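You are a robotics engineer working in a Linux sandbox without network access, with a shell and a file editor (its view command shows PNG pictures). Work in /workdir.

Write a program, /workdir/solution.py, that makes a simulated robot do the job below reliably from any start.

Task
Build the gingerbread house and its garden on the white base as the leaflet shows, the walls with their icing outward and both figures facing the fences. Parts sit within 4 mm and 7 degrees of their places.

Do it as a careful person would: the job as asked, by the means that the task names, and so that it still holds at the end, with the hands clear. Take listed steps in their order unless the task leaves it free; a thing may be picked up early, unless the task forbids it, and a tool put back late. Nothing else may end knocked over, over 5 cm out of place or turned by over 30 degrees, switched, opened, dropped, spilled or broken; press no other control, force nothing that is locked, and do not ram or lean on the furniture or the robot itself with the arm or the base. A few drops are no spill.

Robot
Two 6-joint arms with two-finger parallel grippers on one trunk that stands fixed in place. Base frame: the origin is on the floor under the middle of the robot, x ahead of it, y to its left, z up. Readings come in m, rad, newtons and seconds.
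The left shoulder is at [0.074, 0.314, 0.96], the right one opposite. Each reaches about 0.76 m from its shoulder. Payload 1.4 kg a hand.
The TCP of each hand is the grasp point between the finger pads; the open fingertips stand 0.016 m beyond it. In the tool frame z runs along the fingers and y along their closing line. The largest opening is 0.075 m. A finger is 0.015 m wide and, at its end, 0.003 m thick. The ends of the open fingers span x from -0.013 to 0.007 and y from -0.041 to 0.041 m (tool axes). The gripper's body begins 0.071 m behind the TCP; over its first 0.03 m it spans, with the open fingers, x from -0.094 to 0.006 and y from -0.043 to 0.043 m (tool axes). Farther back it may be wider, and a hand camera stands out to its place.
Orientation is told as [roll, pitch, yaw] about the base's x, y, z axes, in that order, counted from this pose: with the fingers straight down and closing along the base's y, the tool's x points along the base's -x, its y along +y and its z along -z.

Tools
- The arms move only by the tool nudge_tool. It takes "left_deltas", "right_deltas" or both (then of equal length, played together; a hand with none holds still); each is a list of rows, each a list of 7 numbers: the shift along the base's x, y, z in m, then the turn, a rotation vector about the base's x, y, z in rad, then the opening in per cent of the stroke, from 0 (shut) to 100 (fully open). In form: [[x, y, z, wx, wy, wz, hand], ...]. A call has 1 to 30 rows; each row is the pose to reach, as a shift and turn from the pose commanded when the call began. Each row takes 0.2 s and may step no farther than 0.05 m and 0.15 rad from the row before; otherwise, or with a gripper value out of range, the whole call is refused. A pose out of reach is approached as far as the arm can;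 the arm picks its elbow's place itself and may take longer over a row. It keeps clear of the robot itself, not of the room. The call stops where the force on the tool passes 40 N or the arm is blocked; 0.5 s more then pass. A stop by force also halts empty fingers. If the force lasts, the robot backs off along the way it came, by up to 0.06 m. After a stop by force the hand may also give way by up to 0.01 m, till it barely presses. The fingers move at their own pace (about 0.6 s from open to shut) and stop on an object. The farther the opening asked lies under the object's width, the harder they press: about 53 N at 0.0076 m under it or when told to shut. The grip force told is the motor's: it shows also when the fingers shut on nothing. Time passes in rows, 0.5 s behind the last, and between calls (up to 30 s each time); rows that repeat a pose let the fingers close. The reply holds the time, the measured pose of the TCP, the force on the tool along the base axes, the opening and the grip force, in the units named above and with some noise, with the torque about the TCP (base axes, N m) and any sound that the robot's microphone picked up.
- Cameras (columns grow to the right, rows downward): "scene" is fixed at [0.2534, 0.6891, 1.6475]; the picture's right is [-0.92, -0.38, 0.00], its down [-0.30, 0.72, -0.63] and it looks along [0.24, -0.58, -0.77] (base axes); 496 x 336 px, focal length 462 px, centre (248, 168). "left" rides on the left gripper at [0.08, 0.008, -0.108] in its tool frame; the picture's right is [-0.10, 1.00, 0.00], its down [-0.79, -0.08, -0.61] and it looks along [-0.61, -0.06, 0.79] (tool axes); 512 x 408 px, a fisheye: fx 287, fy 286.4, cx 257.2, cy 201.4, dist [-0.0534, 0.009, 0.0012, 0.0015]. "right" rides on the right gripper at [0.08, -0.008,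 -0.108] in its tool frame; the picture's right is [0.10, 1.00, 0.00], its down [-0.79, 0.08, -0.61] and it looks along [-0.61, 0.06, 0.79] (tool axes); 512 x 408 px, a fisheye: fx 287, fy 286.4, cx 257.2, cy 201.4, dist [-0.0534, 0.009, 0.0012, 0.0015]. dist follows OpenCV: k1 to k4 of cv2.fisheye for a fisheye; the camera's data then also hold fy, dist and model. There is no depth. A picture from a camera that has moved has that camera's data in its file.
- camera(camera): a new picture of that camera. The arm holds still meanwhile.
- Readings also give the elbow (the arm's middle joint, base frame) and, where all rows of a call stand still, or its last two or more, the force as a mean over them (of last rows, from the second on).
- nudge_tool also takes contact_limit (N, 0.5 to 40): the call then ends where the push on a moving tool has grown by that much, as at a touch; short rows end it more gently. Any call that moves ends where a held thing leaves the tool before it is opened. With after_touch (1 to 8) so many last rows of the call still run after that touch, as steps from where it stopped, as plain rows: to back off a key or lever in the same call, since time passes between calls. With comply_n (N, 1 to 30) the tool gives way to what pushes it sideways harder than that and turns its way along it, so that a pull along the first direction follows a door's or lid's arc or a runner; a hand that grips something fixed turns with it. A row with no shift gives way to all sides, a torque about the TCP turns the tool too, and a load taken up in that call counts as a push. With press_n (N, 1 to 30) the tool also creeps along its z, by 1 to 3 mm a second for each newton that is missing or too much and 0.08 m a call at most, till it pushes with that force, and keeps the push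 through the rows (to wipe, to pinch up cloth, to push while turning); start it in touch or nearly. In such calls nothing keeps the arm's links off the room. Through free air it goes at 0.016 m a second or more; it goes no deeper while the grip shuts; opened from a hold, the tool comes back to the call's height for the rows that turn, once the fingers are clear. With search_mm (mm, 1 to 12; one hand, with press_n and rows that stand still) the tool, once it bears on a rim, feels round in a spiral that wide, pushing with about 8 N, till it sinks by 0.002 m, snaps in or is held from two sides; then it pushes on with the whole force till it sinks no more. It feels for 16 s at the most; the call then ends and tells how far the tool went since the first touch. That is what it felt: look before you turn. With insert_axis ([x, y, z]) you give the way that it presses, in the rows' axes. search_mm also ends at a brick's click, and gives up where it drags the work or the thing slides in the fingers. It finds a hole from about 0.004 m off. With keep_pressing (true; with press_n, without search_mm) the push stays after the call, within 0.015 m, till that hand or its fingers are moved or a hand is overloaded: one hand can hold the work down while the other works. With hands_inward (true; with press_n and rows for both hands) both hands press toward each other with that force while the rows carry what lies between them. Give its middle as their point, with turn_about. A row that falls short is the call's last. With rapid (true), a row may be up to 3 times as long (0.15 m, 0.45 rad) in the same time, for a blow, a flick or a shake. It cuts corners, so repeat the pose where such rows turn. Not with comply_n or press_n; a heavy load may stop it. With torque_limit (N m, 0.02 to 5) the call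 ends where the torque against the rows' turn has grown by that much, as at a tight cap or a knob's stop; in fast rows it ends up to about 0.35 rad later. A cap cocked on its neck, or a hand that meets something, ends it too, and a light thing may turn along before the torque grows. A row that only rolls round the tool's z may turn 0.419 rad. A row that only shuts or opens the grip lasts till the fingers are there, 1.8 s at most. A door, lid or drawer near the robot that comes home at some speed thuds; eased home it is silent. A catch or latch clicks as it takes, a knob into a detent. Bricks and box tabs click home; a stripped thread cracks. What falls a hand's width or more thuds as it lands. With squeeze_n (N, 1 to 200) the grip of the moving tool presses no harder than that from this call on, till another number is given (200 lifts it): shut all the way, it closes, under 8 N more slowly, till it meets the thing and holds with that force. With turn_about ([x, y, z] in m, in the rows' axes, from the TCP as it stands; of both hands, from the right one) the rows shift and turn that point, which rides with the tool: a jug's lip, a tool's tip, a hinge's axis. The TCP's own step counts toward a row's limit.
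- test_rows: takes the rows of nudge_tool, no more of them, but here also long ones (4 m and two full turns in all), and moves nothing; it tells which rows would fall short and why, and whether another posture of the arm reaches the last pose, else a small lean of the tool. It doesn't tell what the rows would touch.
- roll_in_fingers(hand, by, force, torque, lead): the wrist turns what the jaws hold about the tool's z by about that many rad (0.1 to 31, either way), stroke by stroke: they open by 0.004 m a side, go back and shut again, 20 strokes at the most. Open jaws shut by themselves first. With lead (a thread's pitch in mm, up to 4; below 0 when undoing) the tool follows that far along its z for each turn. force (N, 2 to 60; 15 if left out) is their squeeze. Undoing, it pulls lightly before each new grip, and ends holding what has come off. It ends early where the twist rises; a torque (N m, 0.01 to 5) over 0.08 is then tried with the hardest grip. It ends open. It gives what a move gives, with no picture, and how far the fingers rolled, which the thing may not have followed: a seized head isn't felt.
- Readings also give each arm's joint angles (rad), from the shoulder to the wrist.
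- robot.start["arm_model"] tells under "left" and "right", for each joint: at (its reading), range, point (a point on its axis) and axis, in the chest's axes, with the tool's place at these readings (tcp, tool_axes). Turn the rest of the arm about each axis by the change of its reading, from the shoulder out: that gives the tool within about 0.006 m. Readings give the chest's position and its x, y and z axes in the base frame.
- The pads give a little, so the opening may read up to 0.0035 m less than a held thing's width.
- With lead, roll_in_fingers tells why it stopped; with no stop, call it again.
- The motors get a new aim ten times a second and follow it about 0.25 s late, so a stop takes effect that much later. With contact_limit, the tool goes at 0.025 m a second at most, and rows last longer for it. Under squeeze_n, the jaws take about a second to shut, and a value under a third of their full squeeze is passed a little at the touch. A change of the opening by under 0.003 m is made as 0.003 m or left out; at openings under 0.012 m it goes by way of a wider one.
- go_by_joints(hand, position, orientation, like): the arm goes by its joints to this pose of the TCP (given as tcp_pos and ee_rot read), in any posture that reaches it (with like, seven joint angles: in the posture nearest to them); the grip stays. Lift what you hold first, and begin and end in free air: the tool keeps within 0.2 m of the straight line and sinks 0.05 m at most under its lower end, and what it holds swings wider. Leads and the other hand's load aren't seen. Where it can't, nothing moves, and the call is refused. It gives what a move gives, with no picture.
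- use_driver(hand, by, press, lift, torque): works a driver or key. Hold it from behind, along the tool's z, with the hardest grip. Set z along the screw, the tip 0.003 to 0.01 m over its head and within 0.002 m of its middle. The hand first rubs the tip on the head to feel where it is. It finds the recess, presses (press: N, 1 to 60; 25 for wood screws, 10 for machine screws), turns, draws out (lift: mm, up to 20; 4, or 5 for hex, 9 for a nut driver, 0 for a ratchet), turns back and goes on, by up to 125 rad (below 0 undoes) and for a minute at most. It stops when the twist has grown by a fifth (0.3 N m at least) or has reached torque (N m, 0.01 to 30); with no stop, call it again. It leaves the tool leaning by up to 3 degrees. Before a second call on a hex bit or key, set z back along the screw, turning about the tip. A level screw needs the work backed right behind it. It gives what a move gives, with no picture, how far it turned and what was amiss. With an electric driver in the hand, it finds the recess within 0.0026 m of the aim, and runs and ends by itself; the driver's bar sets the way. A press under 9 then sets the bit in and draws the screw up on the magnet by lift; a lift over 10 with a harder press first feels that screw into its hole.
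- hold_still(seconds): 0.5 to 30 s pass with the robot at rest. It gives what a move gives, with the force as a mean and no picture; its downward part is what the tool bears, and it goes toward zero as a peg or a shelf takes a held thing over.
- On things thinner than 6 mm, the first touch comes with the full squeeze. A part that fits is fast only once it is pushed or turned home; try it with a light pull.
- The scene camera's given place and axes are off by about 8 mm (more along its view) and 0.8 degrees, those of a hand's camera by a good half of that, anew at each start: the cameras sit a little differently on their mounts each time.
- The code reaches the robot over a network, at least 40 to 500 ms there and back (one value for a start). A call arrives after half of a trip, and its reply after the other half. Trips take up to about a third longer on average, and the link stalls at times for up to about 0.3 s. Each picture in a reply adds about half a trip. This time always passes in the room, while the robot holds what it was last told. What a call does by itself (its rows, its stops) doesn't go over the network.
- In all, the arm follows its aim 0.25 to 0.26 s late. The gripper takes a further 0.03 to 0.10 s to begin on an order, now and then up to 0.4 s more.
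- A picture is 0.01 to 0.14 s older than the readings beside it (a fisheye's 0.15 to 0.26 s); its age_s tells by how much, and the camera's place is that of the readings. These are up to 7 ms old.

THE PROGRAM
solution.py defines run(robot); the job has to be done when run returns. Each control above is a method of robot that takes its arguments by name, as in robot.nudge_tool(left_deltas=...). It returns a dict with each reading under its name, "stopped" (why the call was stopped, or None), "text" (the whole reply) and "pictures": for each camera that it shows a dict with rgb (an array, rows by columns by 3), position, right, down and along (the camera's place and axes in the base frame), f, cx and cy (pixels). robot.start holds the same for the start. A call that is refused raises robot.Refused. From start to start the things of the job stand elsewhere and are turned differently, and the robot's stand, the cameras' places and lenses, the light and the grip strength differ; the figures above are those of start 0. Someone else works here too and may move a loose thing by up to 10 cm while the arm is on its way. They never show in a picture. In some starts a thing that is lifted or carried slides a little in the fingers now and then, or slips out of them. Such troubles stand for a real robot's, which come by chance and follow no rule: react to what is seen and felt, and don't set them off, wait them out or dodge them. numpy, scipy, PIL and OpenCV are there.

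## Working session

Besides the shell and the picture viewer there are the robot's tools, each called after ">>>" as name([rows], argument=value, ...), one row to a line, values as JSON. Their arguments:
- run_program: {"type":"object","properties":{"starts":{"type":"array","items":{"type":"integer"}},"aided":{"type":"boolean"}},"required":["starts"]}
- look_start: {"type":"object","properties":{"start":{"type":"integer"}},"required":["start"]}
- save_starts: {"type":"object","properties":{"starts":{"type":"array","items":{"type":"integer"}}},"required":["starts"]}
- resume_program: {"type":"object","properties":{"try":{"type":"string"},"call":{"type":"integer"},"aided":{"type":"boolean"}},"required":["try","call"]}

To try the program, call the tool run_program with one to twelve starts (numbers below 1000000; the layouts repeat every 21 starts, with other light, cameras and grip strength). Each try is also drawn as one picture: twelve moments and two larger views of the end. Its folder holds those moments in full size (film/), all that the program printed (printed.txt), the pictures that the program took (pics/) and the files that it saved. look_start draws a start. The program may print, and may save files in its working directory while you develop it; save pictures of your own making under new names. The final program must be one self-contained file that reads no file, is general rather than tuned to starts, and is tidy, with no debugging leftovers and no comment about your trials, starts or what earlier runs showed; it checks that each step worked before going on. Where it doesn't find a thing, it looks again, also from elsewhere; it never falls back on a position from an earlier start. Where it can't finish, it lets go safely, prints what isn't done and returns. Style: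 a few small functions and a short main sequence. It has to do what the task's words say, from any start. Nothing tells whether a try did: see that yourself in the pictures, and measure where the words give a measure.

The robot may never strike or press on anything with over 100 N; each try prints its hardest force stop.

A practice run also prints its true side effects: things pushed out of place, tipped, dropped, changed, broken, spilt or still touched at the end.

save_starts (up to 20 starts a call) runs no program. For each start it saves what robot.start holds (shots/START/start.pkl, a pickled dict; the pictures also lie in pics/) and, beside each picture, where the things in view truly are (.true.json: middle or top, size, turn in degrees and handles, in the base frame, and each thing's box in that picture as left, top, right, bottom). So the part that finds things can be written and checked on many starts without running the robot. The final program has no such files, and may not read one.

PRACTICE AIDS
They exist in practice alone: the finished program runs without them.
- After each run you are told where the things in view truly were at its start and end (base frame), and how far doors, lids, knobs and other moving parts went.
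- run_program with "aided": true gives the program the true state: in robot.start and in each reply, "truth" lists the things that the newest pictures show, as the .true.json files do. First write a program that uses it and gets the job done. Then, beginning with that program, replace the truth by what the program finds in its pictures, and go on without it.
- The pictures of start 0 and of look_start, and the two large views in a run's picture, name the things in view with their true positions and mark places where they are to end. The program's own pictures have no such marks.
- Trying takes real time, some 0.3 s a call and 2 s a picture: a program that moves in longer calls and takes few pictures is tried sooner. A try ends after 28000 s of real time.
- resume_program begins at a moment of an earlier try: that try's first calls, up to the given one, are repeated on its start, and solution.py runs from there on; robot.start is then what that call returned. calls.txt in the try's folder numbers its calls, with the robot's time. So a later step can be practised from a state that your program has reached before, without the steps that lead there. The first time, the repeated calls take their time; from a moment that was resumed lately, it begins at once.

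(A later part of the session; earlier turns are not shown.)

```bash
cd /workdir; ls; wc -l src/*.py dev/*.py; cat src/p0_head.py src/p1_kin.py
```

```text
dev
pics
runs
shots
solution.py
src
start0
tmp
   71 src/p0_head.py
   42 src/p1_kin.py
  131 src/p2_model.py
  205 src/p3_vision.py
  109 src/p4_arm.py
   40 src/p5_room.py
   38 dev/base.py
   49 dev/ctl0.py
   50 dev/ctl1.py
   24 dev/edgeres.py
   39 dev/kin.py
   30 dev/lib0.py
   16 dev/mont.py
   90 dev/vis0.py
  934 total
"""Builds the gingerbread house and its garden as the leaflet shows."""
import collections
import itertools

import cv2
import numpy as np
from scipy.ndimage import gaussian_filter1d
from scipy.spatial.transform import Rotation

MM = 0.001
DEG = np.pi / 180
X, Y, Z = np.eye(3)


class Trouble(Exception):
    """A step did not work out."""


# ---------------------------------------------------------------- poses

def pose(place=(0, 0, 0), turn=(0, 0, 0)):
    """4 x 4 pose(s) from place(s) and rotation vector(s)."""
    place, turn = np.broadcast_arrays(np.asarray(place, float), np.asarray(turn, float))
    out = np.zeros(place.shape[:-1] + (4, 4))
    out[..., :3, :3] = Rotation.from_rotvec(turn.reshape(-1, 3).copy()).as_matrix().reshape(out.shape[:-2] + (3, 3))
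    out[..., :3, 3] = place
    out[..., 3, 3] = 1
    return out


def spin(axis, angle):
    return pose(turn=np.multiply.outer(angle, axis))


def inv(t):
    out = np.zeros_like(t)
    out[..., :3, :3] = np.swapaxes(t[..., :3, :3], -1, -2)
    out[..., :3, 3] = -np.einsum('...ji,...j->...i', t[..., :3, :3], t[..., :3, 3])
    out[..., 3, 3] = 1
    return out


def apply(t, points):
    return np.asarray(points) @ np.swapaxes(t[..., :3, :3], -1, -2) + t[..., None, :3, 3]


def at(t, point):
    return t[..., :3, :3] @ np.asarray(point, float) + t[..., :3, 3]


def rotvec(t):
    return Rotation.from_matrix(t[..., :3, :3]).as_rotvec()


def unit(v):
    return v / (np.linalg.norm(v, axis=-1, keepdims=True) + 1e-12)


def blend(a, b, share):
    """Poses on the straight way from pose a to pose b."""
    share = np.asarray(share, float)[..., None]
    out = pose(turn=share * rotvec(b @ inv(a))) @ a
    out[..., :3, 3] = a[:3, 3] + share * (b[:3, 3] - a[:3, 3])
    return out


def gap(a, b):
    """Distance and angle between two poses."""
    d = inv(a) @ b
    return np.linalg.norm(d[:3, 3]), np.linalg.norm(rotvec(d))


# ---------------------------------------------------------------- the arms' kinematics

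UPPER_ARM, FOREARM, WRIST, ELBOW_ZERO = 0.264, 0.25224, 0.074, 0.24017
FLANGE = pose((0.044, 0, 0.1663))
FINGERS_DOWN = spin(Y, np.pi)
JOINT_MIN = np.array([-2.58, -1.53, 0.45, -1.535, 0.15, -2.059])
JOINT_MAX = np.array([3.01, 2.05, 3.05, 1.535, 2.99, 2.059])


def shoulder(side):
    return np.array([0.06, 0.3 * side, 0.96])


def links(q, side):
    """Shoulder, elbow, first wrist joint and wrist centre; side is 1 for the left arm, -1 for the right."""
    out = np.stack([np.cos(q[..., 0]), -side * np.sin(q[..., 0]), 0 * q[..., 0]], -1)
    points = [shoulder(side) + 0.02 * out]
    for length, lean in ((UPPER_ARM, q[..., 1]), (FOREARM, q[..., 1] + q[..., 2] - ELBOW_ZERO), (WRIST, q[..., 1:4].sum(-1))):
        points.append(points[-1] + length * (np.sin(lean)[..., None] * out + np.cos(lean)[..., None] * Z))
    return points


def forward(q, side):
    return (pose(links(q, side)[-1], -side * q[..., :1] * Z) @ spin(Y, q[..., 1:4].sum(-1) - np.pi)
            @ spin(X, side * (q[..., 4] - np.pi / 2)) @ spin(Z, side * q[..., 5]) @ FINGERS_DOWN @ FLANGE)


def inverse(t, side):
    """Joint angles for tool pose(s), and the reach to spare in m (negative when out of reach)."""
    wrist = t @ inv(FLANGE) @ FINGERS_DOWN
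    v = wrist[..., :3, 3] - shoulder(side)
    heading = np.arctan2(v[..., 1], v[..., 0])
    m = spin(Z, -heading) @ wrist
    lean = np.arctan2(m[..., 0, 2], m[..., 2, 2]) + np.pi
    r = np.hypot(v[..., 0], v[..., 1]) - 0.02 - WRIST * np.sin(lean)
    h = v[..., 2] - WRIST * np.cos(lean)
    bend = np.arccos(np.clip((r * r + h * h - UPPER_ARM ** 2 - FOREARM ** 2) / (2 * UPPER_ARM * FOREARM), -1, 1))
    lift = np.arctan2(r, h) - np.arctan2(FOREARM * np.sin(bend), UPPER_ARM + FOREARM * np.cos(bend))
    q = np.stack([-side * heading, lift, bend + ELBOW_ZERO, lean - lift - bend - ELBOW_ZERO,
                  np.pi / 2 - side * np.arcsin(np.clip(m[..., 1, 2], -1, 1)), side * np.arctan2(m[..., 1, 0], m[..., 1, 1])], -1)
    return q, UPPER_ARM + FOREARM - np.hypot(r, h)
```

```bash
cd /workdir; cat src/p2_model.py
```

```text
# ---------------------------------------------------------------- shapes (drawn in mm; colours relative to the base's white)

WHITE, HOLE, BLUE, WOOD = (1, 1, 1), (.25, .25, .25), (.4, .52, .64), (.7, .48, .28)
DOUGH, GREEN, PINK, COCOA = (.85, .47, .22), (.28, .52, .18), (.8, .48, .52), (.26, .14, .11)
RED, YELLOW, GREY = (.8, .17, .2), (.9, .68, .12), (.3, .3, .31)
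BASE_TOP, RACK_TOP, GROOVE, THICK = 22, 10, 12, 7


def box(x, y, dx, dy):
    return np.array([(-1, -1), (1, -1), (1, 1), (-1, 1)]) * (dx / 2, dy / 2) + (x, y)


def disc(x, y, radius, corners=12):
    angles = np.arange(corners) * 2 * np.pi / corners
    return np.c_[np.cos(angles), np.sin(angles)] * radius + (x, y)


def mirrored(half):
    """A whole outline from its right half, listed from the foot up."""
    return np.array(half + [(-a, b) for a, b in half[::-1] if a], float)


def level(outline, z):
    return np.c_[outline, np.full(len(outline), z)]


def upright(outline, x):
    return np.c_[np.full(len(outline), x), outline]


class Face:
    """A flat polygon, counter-clockwise from outside, possibly with holes."""

    def __init__(self, corners, colour, holes=()):
        self.colour = np.array(colour, np.float32)
        self.normal = unit(np.cross(corners, np.roll(corners, -1, 0)).sum(0))
        self.loops = [np.vstack([np.linspace(a, b, int(np.linalg.norm(b - a) / 12) + 1, endpoint=False)
                                 for a, b in zip(loop, np.roll(loop, -1, 0))]) * MM for loop in (corners, *holes)]


def loft(low, high, colour, lid=None):
    sides = zip(low, np.roll(low, -1, 0), np.roll(high, -1, 0), high)
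    return [Face(low[::-1], colour), Face(high, lid or colour)] + [Face(np.array(side), colour) for side in sides]


def block(outline, z0, z1, colour, lid=None):
    return loft(level(outline, z0), level(outline, z1), colour, lid)


def plate(outline, colour, icing=()):
    """A part that stands in the y-z plane, with its icing toward -x."""
    return (loft(upright(outline, -THICK / 2), upright(outline, THICK / 2), colour)
            + [Face(upright(patch, -THICK / 2 - 0.3 - 0.05 * i)[::-1], tint) for i, (patch, tint) in enumerate(icing)])


def stroke(a, b, width=2.0):
    side = unit(np.array([b[1] - a[1], a[0] - b[0]])) * width / 2
    return np.array([a + side, b + side, b - side, a - side])


def slotted(outline, top, slots, colour, bevel):
    """A slab with slots (x, y, length along x, length along y) whose rims are bevelled."""
    inside = outline + 4 * np.sign(outline.mean(0) - outline)
    layers = [Face(level(edge, z), colour, [level(box(x, y, dx + wider, dy + wider), z) for x, y, dx, dy in slots])
              for edge, z, wider in ((outline, top, 2 * bevel), (inside, top - bevel, 0))]
    return block(outline, 0, top, colour)[2:] + layers + [Face(level(inside, top - bevel - 0.2), np.multiply(colour, HOLE))]


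def outline_points(faces):
    return np.vstack([loop for face in faces for loop in face.loops])


def skin(faces, spacing=7 * MM):
    """Points spread over the faces of a thing."""
    points = [outline_points(faces)]
    for loop in (face.loops[0] for face in faces):
        points += [loop + (loop.mean(0) - loop) * share for share in (0.25, 0.5, 0.75)]
    points = np.vstack(points)
    return points[np.unique(np.round(points / spacing), axis=0, return_index=True)[1]]


class Body:
    """A rigid thing with a pose in the robot's base frame."""

    def __init__(self, name, faces, place):
        self.name, self.faces, self.pose, self.points = name, faces, place, outline_points(faces)


OUTLINES = {
    'gable': mirrored([(52, 0), (52, 45), (71.5, 66), (66, 70.5), (60, 63), (0, 110)]),
    'wall': box(0, 32, 91, 64),
    'figure': mirrored([(17, 0), (17, 14), (12, 39), (25, 39), (25, 50), (5, 50), (10, 56), (10, 63), (6, 68.5), (0, 70)]),
    'fence': mirrored([(33, 0), (33, 37.5)]),
    'forked tree': mirrored([(18, 0), (18, 17), (33, 17), (17, 48), (26, 48), (8.5, 80), (3.9, 80), (3.9, 44)]),
    'pointed tree': mirrored([(3.9, 44), (3.9, 0), (18, 0), (18, 17), (33, 17), (17, 48), (26, 48), (0, 94)]),
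}
SHAPES = {
    'gable': plate(OUTLINES['gable'], DOUGH, [(stroke((2 * s, 103), (54 * s, 60)), WHITE) for s in (1, -1)]
                   + [(disc(0, 81, 10), WHITE), (disc(0, 81, 8), DOUGH), (disc(0, 81, 6.5), RED)]
                   + [(disc(32 * s, 39, 4.5), GREEN) for s in (1, -1)]),
    'wall': plate(OUTLINES['wall'], DOUGH),
    'figure': plate(OUTLINES['figure'], DOUGH),
    'fence': plate(OUTLINES['fence'], PINK),
    'forked tree': plate(OUTLINES['forked tree'], GREEN),
    'pointed tree': plate(OUTLINES['pointed tree'], GREEN),
    'stick': block(disc(0, 0, 6), 0, 70, (.9, .6, .6), WHITE),
    'roof': block(box(0, 0, 76, 130), 0, THICK, DOUGH) + loft(level(disc(0, 0, 8.5), THICK), level(disc(0, 0, 6), 24), RED),
    'chimney': block(box(0, 0, 30, 26), 0, 37, COCOA) + block(box(0, 0, 30, 26), 37, 40, WHITE),
}
BASE_SLOTS = [(84.5, 0, 8, 106), (-14.5, 0, 8, 106), (35, 44.5, 99, 8), (35, -44.5, 99, 8), (40, -114, 8, 38), (40, -114, 38, 8),
              (0, 112, 8, 36), (-45, -114, 8, 36), (-90, 52, 8, 68), (-90, -52, 8, 68), (-85, 120, 13.5, 13.5)]
BASE = slotted(box(0, 0, 220, 300), BASE_TOP, BASE_SLOTS, WHITE, 1.2)
RACKED = [('gable', 75, 245), ('gable', 20, 245), ('wall', -35, 245), ('wall', -90, 245), ('figure', -150, 203), ('figure', -150, 287),
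          ('fence', -180, 55), ('fence', -180, -55), ('forked tree', -180, -165), ('pointed tree', -180, -268), ('stick', -110, -285)]
RACK_SLOTS = [(x, y, 10, 3 + 2 * abs(OUTLINES[kind][OUTLINES[kind][:, 1] == 0, 0]).max()) for kind, x, y in RACKED[:-1]]
BOARD = (block(box(-40, 0, 360, 660), -12, 0, BLUE) + slotted(box(-39, 245, 272, 150), RACK_TOP, RACK_SLOTS[:6], WOOD, 0.1)
         + slotted(box(-180, -100, 40, 410), RACK_TOP, RACK_SLOTS[6:], WOOD, 0.1) + block(disc(-110, -285, 15), 0, 16, WOOD))


def finger(side):
    """A finger of the shut hand in the tool's frame, from its sections (z, far x, inner y, outer y)."""
    sections = [level(box((far + 6.5) / 2, side * (inner + outer) / 2, 6.5 - far, outer - inner), z)
                for z, far, inner, outer in ((-71, -93, 2.5, 24), (-57, -93, 2.5, 24), (-35, -50, 1.7, 17.5), (-10, -28, 0.8, 7), (15, -6, 0, 2))]
    return [face for a, b in zip(sections, sections[1:]) for face in loft(a, b, GREY)]


FINGERS = [finger(1), finger(-1)]
PALM = block(box(-44, 0, 100, 86), -90, -63, GREY) + block(disc(-44, 0, 30), -200, -90, GREY) + block(box(-80, 0, 24, 44), -122, -90, GREY)
CAMERA = block(box(35, 0, 100, 22), -122, -110, GREY) + block(box(88, 0, 32, 44), -130, -96, GREY)
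```

```bash
cd /workdir; cat src/p3_vision.py src/p4_arm.py src/p5_room.py
```

```text
# ---------------------------------------------------------------- pictures, and fitting shapes to them

FINE = 2
PIVOT = np.array([0.5, 0, 0.85])
TONE = np.array([[1 / 3, 1 / 3, 1 / 3], [.8, -.8, 0], [.4, .4, -.8]], np.float32)


class View:
    """A picture with its lens and its pose (x right, y down, z ahead)."""
    _rays = {}

    def __init__(self, picture):
        self.pose = pose(picture['position'], Rotation.from_matrix(np.c_[picture['right'], picture['down'], picture['along']]).as_rotvec())
        self.focal = np.array([picture['f'], picture.get('fy', picture['f'])])
        self.centre = np.array([picture['cx'], picture['cy']])
        self.dist = picture.get('dist')
        self.rgb = np.asarray(picture['rgb'], np.float32) / 180
        self.size = np.array(self.rgb.shape[1::-1])
        self.masks = []

    def bent(self, angle):
        return np.tan(np.minimum(angle, 1.5)) if self.dist is None else angle * np.polyval([*self.dist[::-1], 1], angle ** 2)

    def pixels(self, points):
        """Where points, given in the camera's own frame, show in the picture."""
        off = np.hypot(points[..., :1], points[..., 1:2]) + 1e-12
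        return points[..., :2] / off * self.bent(np.arctan2(off, points[..., 2:])) * self.focal + self.centre

    def project(self, points):
        return self.pixels(apply(inv(self.pose), points))

    def sight(self, pixels):
        """Unit rays through pixels, in the camera's own frame."""
        flat = (np.asarray(pixels) - self.centre) / self.focal
        angles = np.linspace(0, 1.5, 3000)
        angle = np.interp(np.linalg.norm(flat, axis=-1, keepdims=True), self.bent(angles), angles)
        return np.concatenate([unit(flat) * np.sin(angle), np.cos(angle)], -1)

    def rays(self):
        key = (*self.focal, *self.centre, *self.size)
        if key not in View._rays:
            grid = np.dstack(np.meshgrid(*[(np.arange(n * FINE) + 0.5) / FINE - 0.5 for n in self.size]))
            View._rays[key] = self.sight(grid).astype(np.float32)
        return View._rays[key]


def render(view, bodies):
    """The colour, the distance and the number of the body (-1 for none) at each sub-pixel."""
    rays = view.rays()
    depth, shown = np.full(rays.shape[:2], 3, np.float32), np.zeros(rays.shape[:2], np.int32)
    colours, owners = [np.multiply(WOOD, 0.9)], [-1]
    for number, body in enumerate(bodies):
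        local = inv(view.pose) @ body.pose
        points = apply(local, body.points)
        dots = np.clip((view.pixels(points) + 0.5) * FINE - 0.5, -9000, 9000)
        end = 0
        for face in body.faces:
            start, ends = end, end + np.cumsum([len(loop) for loop in face.loops])
            end = ends[-1]
            normal = (local[:3, :3] @ face.normal).astype(np.float32)
            offset = float(normal @ points[start])
            x0, y0 = np.maximum(dots[start:end].min(0), 0).astype(int)
            x1, y1 = np.minimum(dots[start:end].max(0) + 2, view.size * FINE).astype(int)
            if offset > -1e-5 or x1 <= x0 or y1 <= y0 or points[start:end, 2].max() < 0:
                continue
            mask = np.zeros((y1 - y0, x1 - x0), np.uint8)
            for a, b in zip([start, *ends], ends):
                cv2.fillPoly(mask, [np.round((dots[a:b] - (x0, y0)) * 16).astype(np.int32)], int(a == start), shift=4)
            distance = offset / np.minimum(rays[y0:y1, x0:x1] @ normal, -1e-6)
            distance = np.minimum(distance, np.linalg.norm(points[start:end], axis=1).max())
            nearer = (mask > 0) & (distance < depth[y0:y1, x0:x1])
            np.copyto(depth[y0:y1, x0:x1], distance, where=nearer)
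            np.copyto(shown[y0:y1, x0:x1], len(colours), where=nearer)
            colours.append(face.colour * (0.8 + 0.2 * body.pose[2, :3] @ face.normal))
            owners.append(number)
    return np.array(colours, np.float32)[shown], depth, np.array(owners, np.int16)[shown]


def sample(image, pixels):
    pixels = pixels.astype(np.float32)
    return cv2.remap(image, pixels[..., 0], pixels[..., 1], cv2.INTER_LINEAR, borderMode=cv2.BORDER_REPLICATE)


class Edges:
    """Points on the edges that the bodies should show in a view, and how well the picture matches at each shift across them."""
    STEP, HALF, CELL = 0.5, 6, 4

    def __init__(self, view, bodies, masks, reach):
        colour, depth, owner = render(view, bodies + masks)
        drawn = cv2.GaussianBlur(cv2.resize(colour, tuple(view.size), interpolation=cv2.INTER_AREA) @ TONE.T, (0, 0), 0.8)
        hidden = cv2.dilate((owner[::FINE, ::FINE] >= len(bodies)).astype(np.uint8), np.ones((13, 13))) > 0
        pixels, across = self.strongest(drawn, hidden)
        sides = np.clip(np.round((pixels[:, None] + across[:, None] * [[1.5], [-1.5]] + 0.5) * FINE - 0.5), 0, view.size * FINE - 1).astype(int)
        x, y = sides[np.arange(len(sides)), depth[sides[..., 1], sides[..., 0]].argmin(1)].T
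        keep = (owner[y, x] >= 0) & (owner[y, x] < len(bodies))
        pixels, across, x, y = pixels[keep], across[keep], x[keep], y[keep]
        self.view, self.owner, self.pixels, self.across = view, owner[y, x], pixels, across
        self.points = apply(view.pose, view.rays()[y, x] * depth[y, x, None])
        moved = view.project(self.points + 1e-4 * np.eye(3)[:, None]) - view.project(self.points)
        self.slope = (moved * across).sum(-1).T / 1e-4
        self.score = self.match(drawn, cv2.GaussianBlur(view.rgb @ TONE.T, (0, 0), 0.5), round(reach / self.STEP)) if len(x) else np.zeros((0, 3))

    def strongest(self, drawn, hidden):
        """The strongest straight edge in each cell of the drawing, and the direction across it."""
        gx, gy = cv2.Sobel(drawn, -1, 1, 0), cv2.Sobel(drawn, -1, 0, 1)
        xx, xy, yy = (gx * gx).sum(-1), (gx * gy).sum(-1), (gy * gy).sum(-1)
        power = np.where((np.hypot(xx - yy, 2 * xy) > 0.85 * (xx + yy)) & ~hidden, xx + yy, 0)
        power = cv2.copyMakeBorder(power[4:-4, 4:-4], 4, 4, 4, 4, cv2.BORDER_CONSTANT)
        ridge = np.where(power >= 0.7 * cv2.dilate(xx + yy, np.ones((3, 3))), power, 0)
        rows, columns = np.array(ridge.shape) // self.CELL
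        cells = ridge[:rows * self.CELL, :columns * self.CELL].reshape(rows, self.CELL, columns, self.CELL).swapaxes(1, 2).reshape(rows, columns, -1)
        row, column = np.nonzero(cells.max(-1) > 0.12)
        down, right = np.divmod(cells.argmax(-1)[row, column], self.CELL)
        x, y = column * self.CELL + right, row * self.CELL + down
        angle = 0.5 * np.arctan2(2 * xy[y, x], (xx - yy)[y, x])
        return np.c_[x, y], np.c_[np.cos(angle), np.sin(angle)]

    def match(self, drawn, seen, steps):
        def slopes(image, half):
            line = self.pixels[:, None] + self.across[:, None] * (np.arange(-half, half + 1) * self.STEP)[:, None]
            return np.diff(sample(image, line), axis=1)

        wanted, found = slopes(drawn, self.HALF), slopes(seen, self.HALF + steps)
        found = np.lib.stride_tricks.sliding_window_view(found, 2 * self.HALF, 1)
        power = (wanted ** 2).sum((1, 2))[:, None]
        return np.einsum('nkc,ntck->nt', wanted, found) / np.sqrt(power * (np.einsum('ntck,ntck->nt', found, found) + 0.1 * power))


def twist(motion):
    """The rigid motion (shift, turn) about the pivot."""
    return pose(PIVOT + motion[..., :3], motion[..., 3:]) @ pose(-PIVOT)


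def motion_of(t):
    return np.concatenate([at(t, PIVOT) - PIVOT, rotvec(t)], -1)


def loose(things, frame, shifts, turns):
    """A freedom: the things may move together by about so many mm along and degrees about the frame's axes."""
    sizes = np.r_[np.broadcast_to(shifts, 3) * MM, np.broadcast_to(turns, 3) * DEG]
    steps = np.diag(sizes)[sizes > 0] * 1e-3
    return dict.fromkeys(things, motion_of(frame @ pose(steps[:, :3], steps[:, 3:]) @ inv(frame)).T * 1e3)


def search(rates, score, now, spread):
    """Roughly the unknowns that bring most edges onto a match, by sampling ever more narrowly."""
    luck, middle = np.random.default_rng(0), score.shape[1] // 2
    some = luck.permutation(len(score))[:500]
    rates, reward = rates[some] / Edges.STEP, np.maximum(score[some], 0) ** 3
    mean, cover = now, np.eye(len(now)) * spread ** 2
    for blur in middle * np.geomspace(0.12, 1.2 / middle, 12):
        soft = np.pad(gaussian_filter1d(reward, blur, 1), ((0, 0), (1, 1)), constant_values=reward.mean())
        trials = np.vstack([mean, luck.multivariate_normal(mean, cover, 600, method='cholesky')])
        shifts = np.clip((trials - now) @ rates.T + middle + 1.5, 0, soft.shape[1] - 1).astype(int)
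        merit = soft[np.arange(len(some)), shifts].sum(1) - 0.1 * (trials ** 2).sum(1)
        best = trials[np.argsort(-merit)[:40]]
        cover = 0.25 * cover + 0.75 * (best - mean).T @ (best - mean) / len(best)
        mean = best[:15].mean(0)
    return mean


def settle(rates, score, now, guess):
    """Least squares on the nearest matches; gives the unknowns, their covariance and which edges agree."""
    shifts, rows = (np.arange(score.shape[1]) - score.shape[1] // 2) * Edges.STEP, np.arange(len(score))
    for width in (3, 2, 1.5, 1, 1, 0.8):
        expected = rates @ (guess - now)
        k = np.clip((score - 0.15 * ((shifts - expected[:, None]) / width) ** 2).argmax(1), 1, len(shifts) - 2)
        for _ in range(2):
            k = np.clip(k + np.argmax([score[rows, k + d] for d in (-1, 0, 1)], 0) - 1, 1, len(shifts) - 2)
        before, peak, after = (score[rows, k + d] for d in (-1, 0, 1))
        found = shifts[k] + Edges.STEP * np.clip((after - before) / np.maximum(4 * peak - 2 * before - 2 * after, 1e-6), -1, 1)
        weight = np.clip((peak - 0.4) / 0.4, 0, 1) / (1 + ((found - expected) / width) ** 2) ** 2 / 1.5 ** 2
        cover = np.linalg.inv(np.eye(len(now)) + rates.T * weight @ rates)
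        guess = cover @ (rates.T * weight @ (found + rates @ now))
    return guess, cover, (peak > 0.55) & (abs(found - rates @ (guess - now)) < 1.3)


def fit(views, bodies, masks, freedoms, reaches=(14, 4)):
    """Moves views and bodies till the drawing matches the pictures; masks only hide things.

    A freedom maps things to their motions, one column for each unknown of unit spread.
    Gives each freedom's unknowns with their covariance, and for each body how many edge points agree, of how many.
    """
    ends = np.cumsum([0] + [next(iter(freedom.values())).shape[1] for freedom in freedoms])
    basis = collections.defaultdict(lambda: np.zeros((6, ends[-1])))
    for freedom, a, b in zip(freedoms, ends, ends[1:]):
        for thing, motions in freedom.items():
            basis[thing][:, a:b] = motions
    now = np.zeros(ends[-1])
    for reach in reaches:
        edges = [e for e in (Edges(view, bodies, masks + view.masks, reach) for view in views) if len(e.owner)]
        if not edges:
            raise Trouble('nothing of the kit is in view')
        rates = np.vstack([np.einsum('ni,nik->nk', np.c_[e.slope, np.cross(e.points - PIVOT, e.slope)],
                                     np.array([basis[body] for body in bodies])[e.owner] - basis[e.view]) for e in edges])
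        score, owner = np.vstack([e.score for e in edges]), np.concatenate([e.owner for e in edges])
        guess = search(rates, score, now, reach / reaches[0]) if reach > 5 else now
        guess, cover, agree = settle(rates, score, now, guess)
        for thing, motions in basis.items():
            thing.pose = twist(motions @ (guess - now)) @ thing.pose
        now = guess
    return ([(now[a:b], cover[a:b, a:b]) for a, b in zip(ends, ends[1:])],
            {body: np.array([agree[owner == i].sum(), (owner == i).sum()]) for i, body in enumerate(bodies)})


# ---------------------------------------------------------------- an arm: its calibration, its hand and its motion

STROKE = 75 * MM
FINGER_SKINS, HAND_SKIN = [skin(faces) for faces in FINGERS], skin(PALM + CAMERA, 11 * MM)


class Arm:
    """Poses are true ones in the base frame; joint angles are as the motors read them."""
    FRICTION = np.array([4, 18, 13, 5, 6, 5]) * 1e-3
    DOUBT = np.array([12, 12, 8, 15, 15, 10] + [10, 15, 20, 40, 20, 20] + [5, 5] + [4, 4, 5, 7, 7, 7]) * 1e-3

    def __init__(self, robot, name):
        self.robot, self.name, self.side = robot, name, 1 if name == 'left' else -1
        self.errors, self.doubt = np.zeros(len(self.DOUBT)), np.diag(self.DOUBT)
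        self.note(robot.start)
        self.sent, self.aim, self.grip = forward(self.q, self.side), self.q, self.opening
        self.mount = inv(self.sent) @ View(robot.start['pictures'][name]).pose
        self.part, self.hold = None, None

    def note(self, reply):
        turn = Rotation.from_euler('xyz', reply[self.name + '_ee_rot']).as_rotvec()
        self.q = inverse(pose(reply[self.name + '_tcp_pos'], turn) @ FINGERS_DOWN, self.side)[0]
        self.opening, self.reply = reply[self.name + '_opening'], reply

    # The errors are: the arm's footing (6), joint offsets (6), sag of shoulder and wrist (2), the camera's seat (6).

    @staticmethod
    def offsets(q, errors):
        sag = errors[..., 12:14] * np.sin(np.stack([q[..., 1], q[..., 1:4].sum(-1)], -1))
        return errors[..., 6:12] + sag @ np.eye(6)[[1, 3]]

    def tool_at(self, q, errors=None):
        errors = self.errors if errors is None else errors
        return twist(errors[..., :6]) @ forward(q + self.offsets(q, errors), self.side)

    def camera_at(self, q, errors=None):
        errors = self.errors if errors is None else errors
        return self.tool_at(q, errors) @ self.mount @ pose(errors[..., 14:17], errors[..., 17:])

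    @property
    def tool(self):
        return self.tool_at(self.q)

    def joints(self, tools):
        """Joint angles for tool pose(s), and the leeway in m (a radian of joint travel counts as 0.15 m)."""
        q, spare = inverse(inv(twist(self.errors[:6])) @ tools, self.side)
        q = q - self.offsets(q, self.errors)
        travel = np.minimum(np.delete(q - JOINT_MIN, 2, -1).min(-1), (JOINT_MAX - q).min(-1))
        return q, np.minimum(spare - 4 * MM, 0.15 * (travel - 0.03))

    def hand(self):
        return [Body('hand', PALM, self.tool)] + [Body('hand', faces, self.tool @ pose(Y * side * self.opening / 2))
                                                  for faces, side in zip(FINGERS, (1, -1))]

    def view(self):
        view = View(self.robot.camera(camera=self.name)['pictures'][self.name])
        self.q = inverse(view.pose @ inv(self.mount), self.side)[0]
        view.pose = self.camera_at(self.q)
        return view

    def freedom(self, view, riders):
        """How the doubt about the errors would move the view and what rides with the hand."""
        tried = self.errors + self.doubt.T * 1e-3
        moves = [motion_of(place(self.q, tried) @ inv(place(self.q))).T * 1e3 for place in (self.camera_at, self.tool_at)]
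        return {view: moves[0], **dict.fromkeys(riders, moves[1])}

    def learn(self, unknowns, cover):
        self.errors = self.errors + self.doubt @ unknowns
        self.doubt = np.linalg.cholesky(self.doubt @ cover @ self.doubt.T + np.diag(self.DOUBT * 0.004) ** 2)

    def spheres(self, q):
        """Centres of 4 cm spheres that cover the forearm and the wrist."""
        _, elbow, first, wrist = links(q + self.offsets(q, self.errors), self.side)
        motor = unit(np.cross(np.cross(Z, wrist - shoulder(self.side)), first - wrist))
        centres = [elbow + (first - elbow) * share for share in (0.2, 0.4, 0.6, 0.8, 1)] + [(first + wrist) / 2, wrist, wrist + 0.06 * motor]
        return apply(twist(self.errors[:6]), np.stack(centres, -2))

    def between(self, a, b, pace):
        distance, angle = gap(forward(a, self.side), forward(b, self.side))
        count = int(max(distance / 0.04, angle / 0.13, abs(b - a).max() / 0.15) / pace) + 1
        return list(np.linspace(a, b, count + 1)[1:])

    def send(self, aims, opening=None, **options):
        """Gives the motors these aims in turn."""
        aims = np.clip(aims, JOINT_MIN - [0, 0, 0.15, 0, 0, 0], JOINT_MAX)
        aims = np.array([step for a, b in zip([self.aim, *aims], aims) for step in self.between(a, b, 1)])
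        self.grip = self.grip if opening is None else np.clip(opening, 0, STROKE)
        for some in np.split(aims, range(30, len(aims), 30)):
            tools = forward(some, self.side)
            rows = np.c_[tools[:, :3, 3] - self.sent[:3, 3], rotvec(tools @ inv(self.sent)), np.full(len(some), min(100, 100 * self.grip / STROKE))]
            reply = self.robot.nudge_tool(**{self.name + '_deltas': rows.tolist()}, **options)
            self.note(reply)
            self.sent, self.aim = tools[-1], some[-1]
            if reply['stopped'] or 'out of reach' in reply['text']:
                self.sent, self.aim = forward(self.q, self.side), self.q
                raise Trouble(f'the {self.name} arm was stopped: {reply["stopped"] or "out of reach"}')

    def follow(self, path, pace=0.7, rest=True, **options):
        """Goes through joint angles, aiming ahead of each joint by its friction; at rest the aim is taken back."""
        lead, aims = np.clip(self.aim - self.q, -self.FRICTION, self.FRICTION), []
        for a, b, speed in zip([self.q, *path], path, np.broadcast_to(pace, len(path))):
            lead = np.where(abs(b - a) > 0.002, np.sign(b - a) * self.FRICTION, lead)
            aims += [step + lead for step in self.between(a, b, speed)]
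        self.send(aims + [aims[-1], aims[-1], path[-1]] * rest, **options)

    def jaws(self, opening, **options):
        self.send([self.aim], opening, **options)


# ---------------------------------------------------------------- free room

SHELF = block(box(0, 0, 350, 900), 600, 885, GREY) + block(box(-50, 0, 300, 160), 885, 1500, GREY)
SURROUNDS = block(box(200, 0, 900, 900), -40, -12, WOOD) + block(np.array([(195, 270), (255, -200), (500, -200), (500, 270)]), -12, 400, WHITE)
LOWER_HALF = unit(np.array([p for p in itertools.product((-1, 0, 1), (-1, 0, 1), (-1, 0)) if any(p)], float)) * 0.042


class Room:
    """How high the things stand, over a grid of the base frame; also spread sideways by some margins."""
    CELL, CORNER, SIZE = 2 * MM, np.array([-0.2, -0.8]), (650, 800)
    MARGINS = np.array([0, 2, 4, 6, 10, 16, 24]) * MM

    def __init__(self, bodies):
        heights = np.zeros(self.SIZE, np.float32)
        for body, face in ((body, face) for body in bodies for face in body.faces):
            normal = body.pose[:3, :3] @ face.normal
            if normal[2] > 0.05:
                loop = apply(body.pose, face.loops[0])
                mask = np.zeros(self.SIZE, np.uint8)
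                cv2.fillPoly(mask, [np.round((loop[:, 1::-1] - self.CORNER[::-1]) / self.CELL * 16).astype(np.int32)], 1, shift=4)
                i, j = np.nonzero(mask)
                z = (normal @ loop[0] - (np.c_[i, j] * self.CELL + self.CORNER) @ normal[:2]) / normal[2]
                heights[i, j] = np.maximum(heights[i, j], np.minimum(z, loop[:, 2].max()))
        self.layers = np.stack([cv2.dilate(heights, cv2.getStructuringElement(cv2.MORPH_ELLIPSE, (2 * round(margin / self.CELL) + 1,) * 2))
                                for margin in self.MARGINS], -1)

    def clearance(self, points):
        """The least distance from each set of points to the things, up to the largest margin; negative inside them."""
        i, j = np.moveaxis(np.clip((points[..., :2] - self.CORNER) / self.CELL + 0.5, 0, np.subtract(self.SIZE, 1)).astype(np.int32), -1, 0)
        above = (points[..., 2:].astype(np.float32) - self.layers[i, j]).min(-2)
        return np.where(above[..., 0] < 0, above[..., 0], np.minimum(above, self.MARGINS).max(-1))


def arm_points(arm, q, opening, load=()):
    """Points on the hand, the wrist and the load (given in the tool's frame) at joint angles q."""
    hand = [HAND_SKIN, FINGER_SKINS[0] + Y * opening / 2, FINGER_SKINS[1] - Y * opening / 2, np.reshape(load, (-1, 3))]
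    wrist = arm.spheres(q)[..., None, :] + LOWER_HALF
    return np.concatenate([apply(arm.tool_at(q), np.vstack(hand)), wrist.reshape(*q.shape[:-1], -1, 3)], -2)
```

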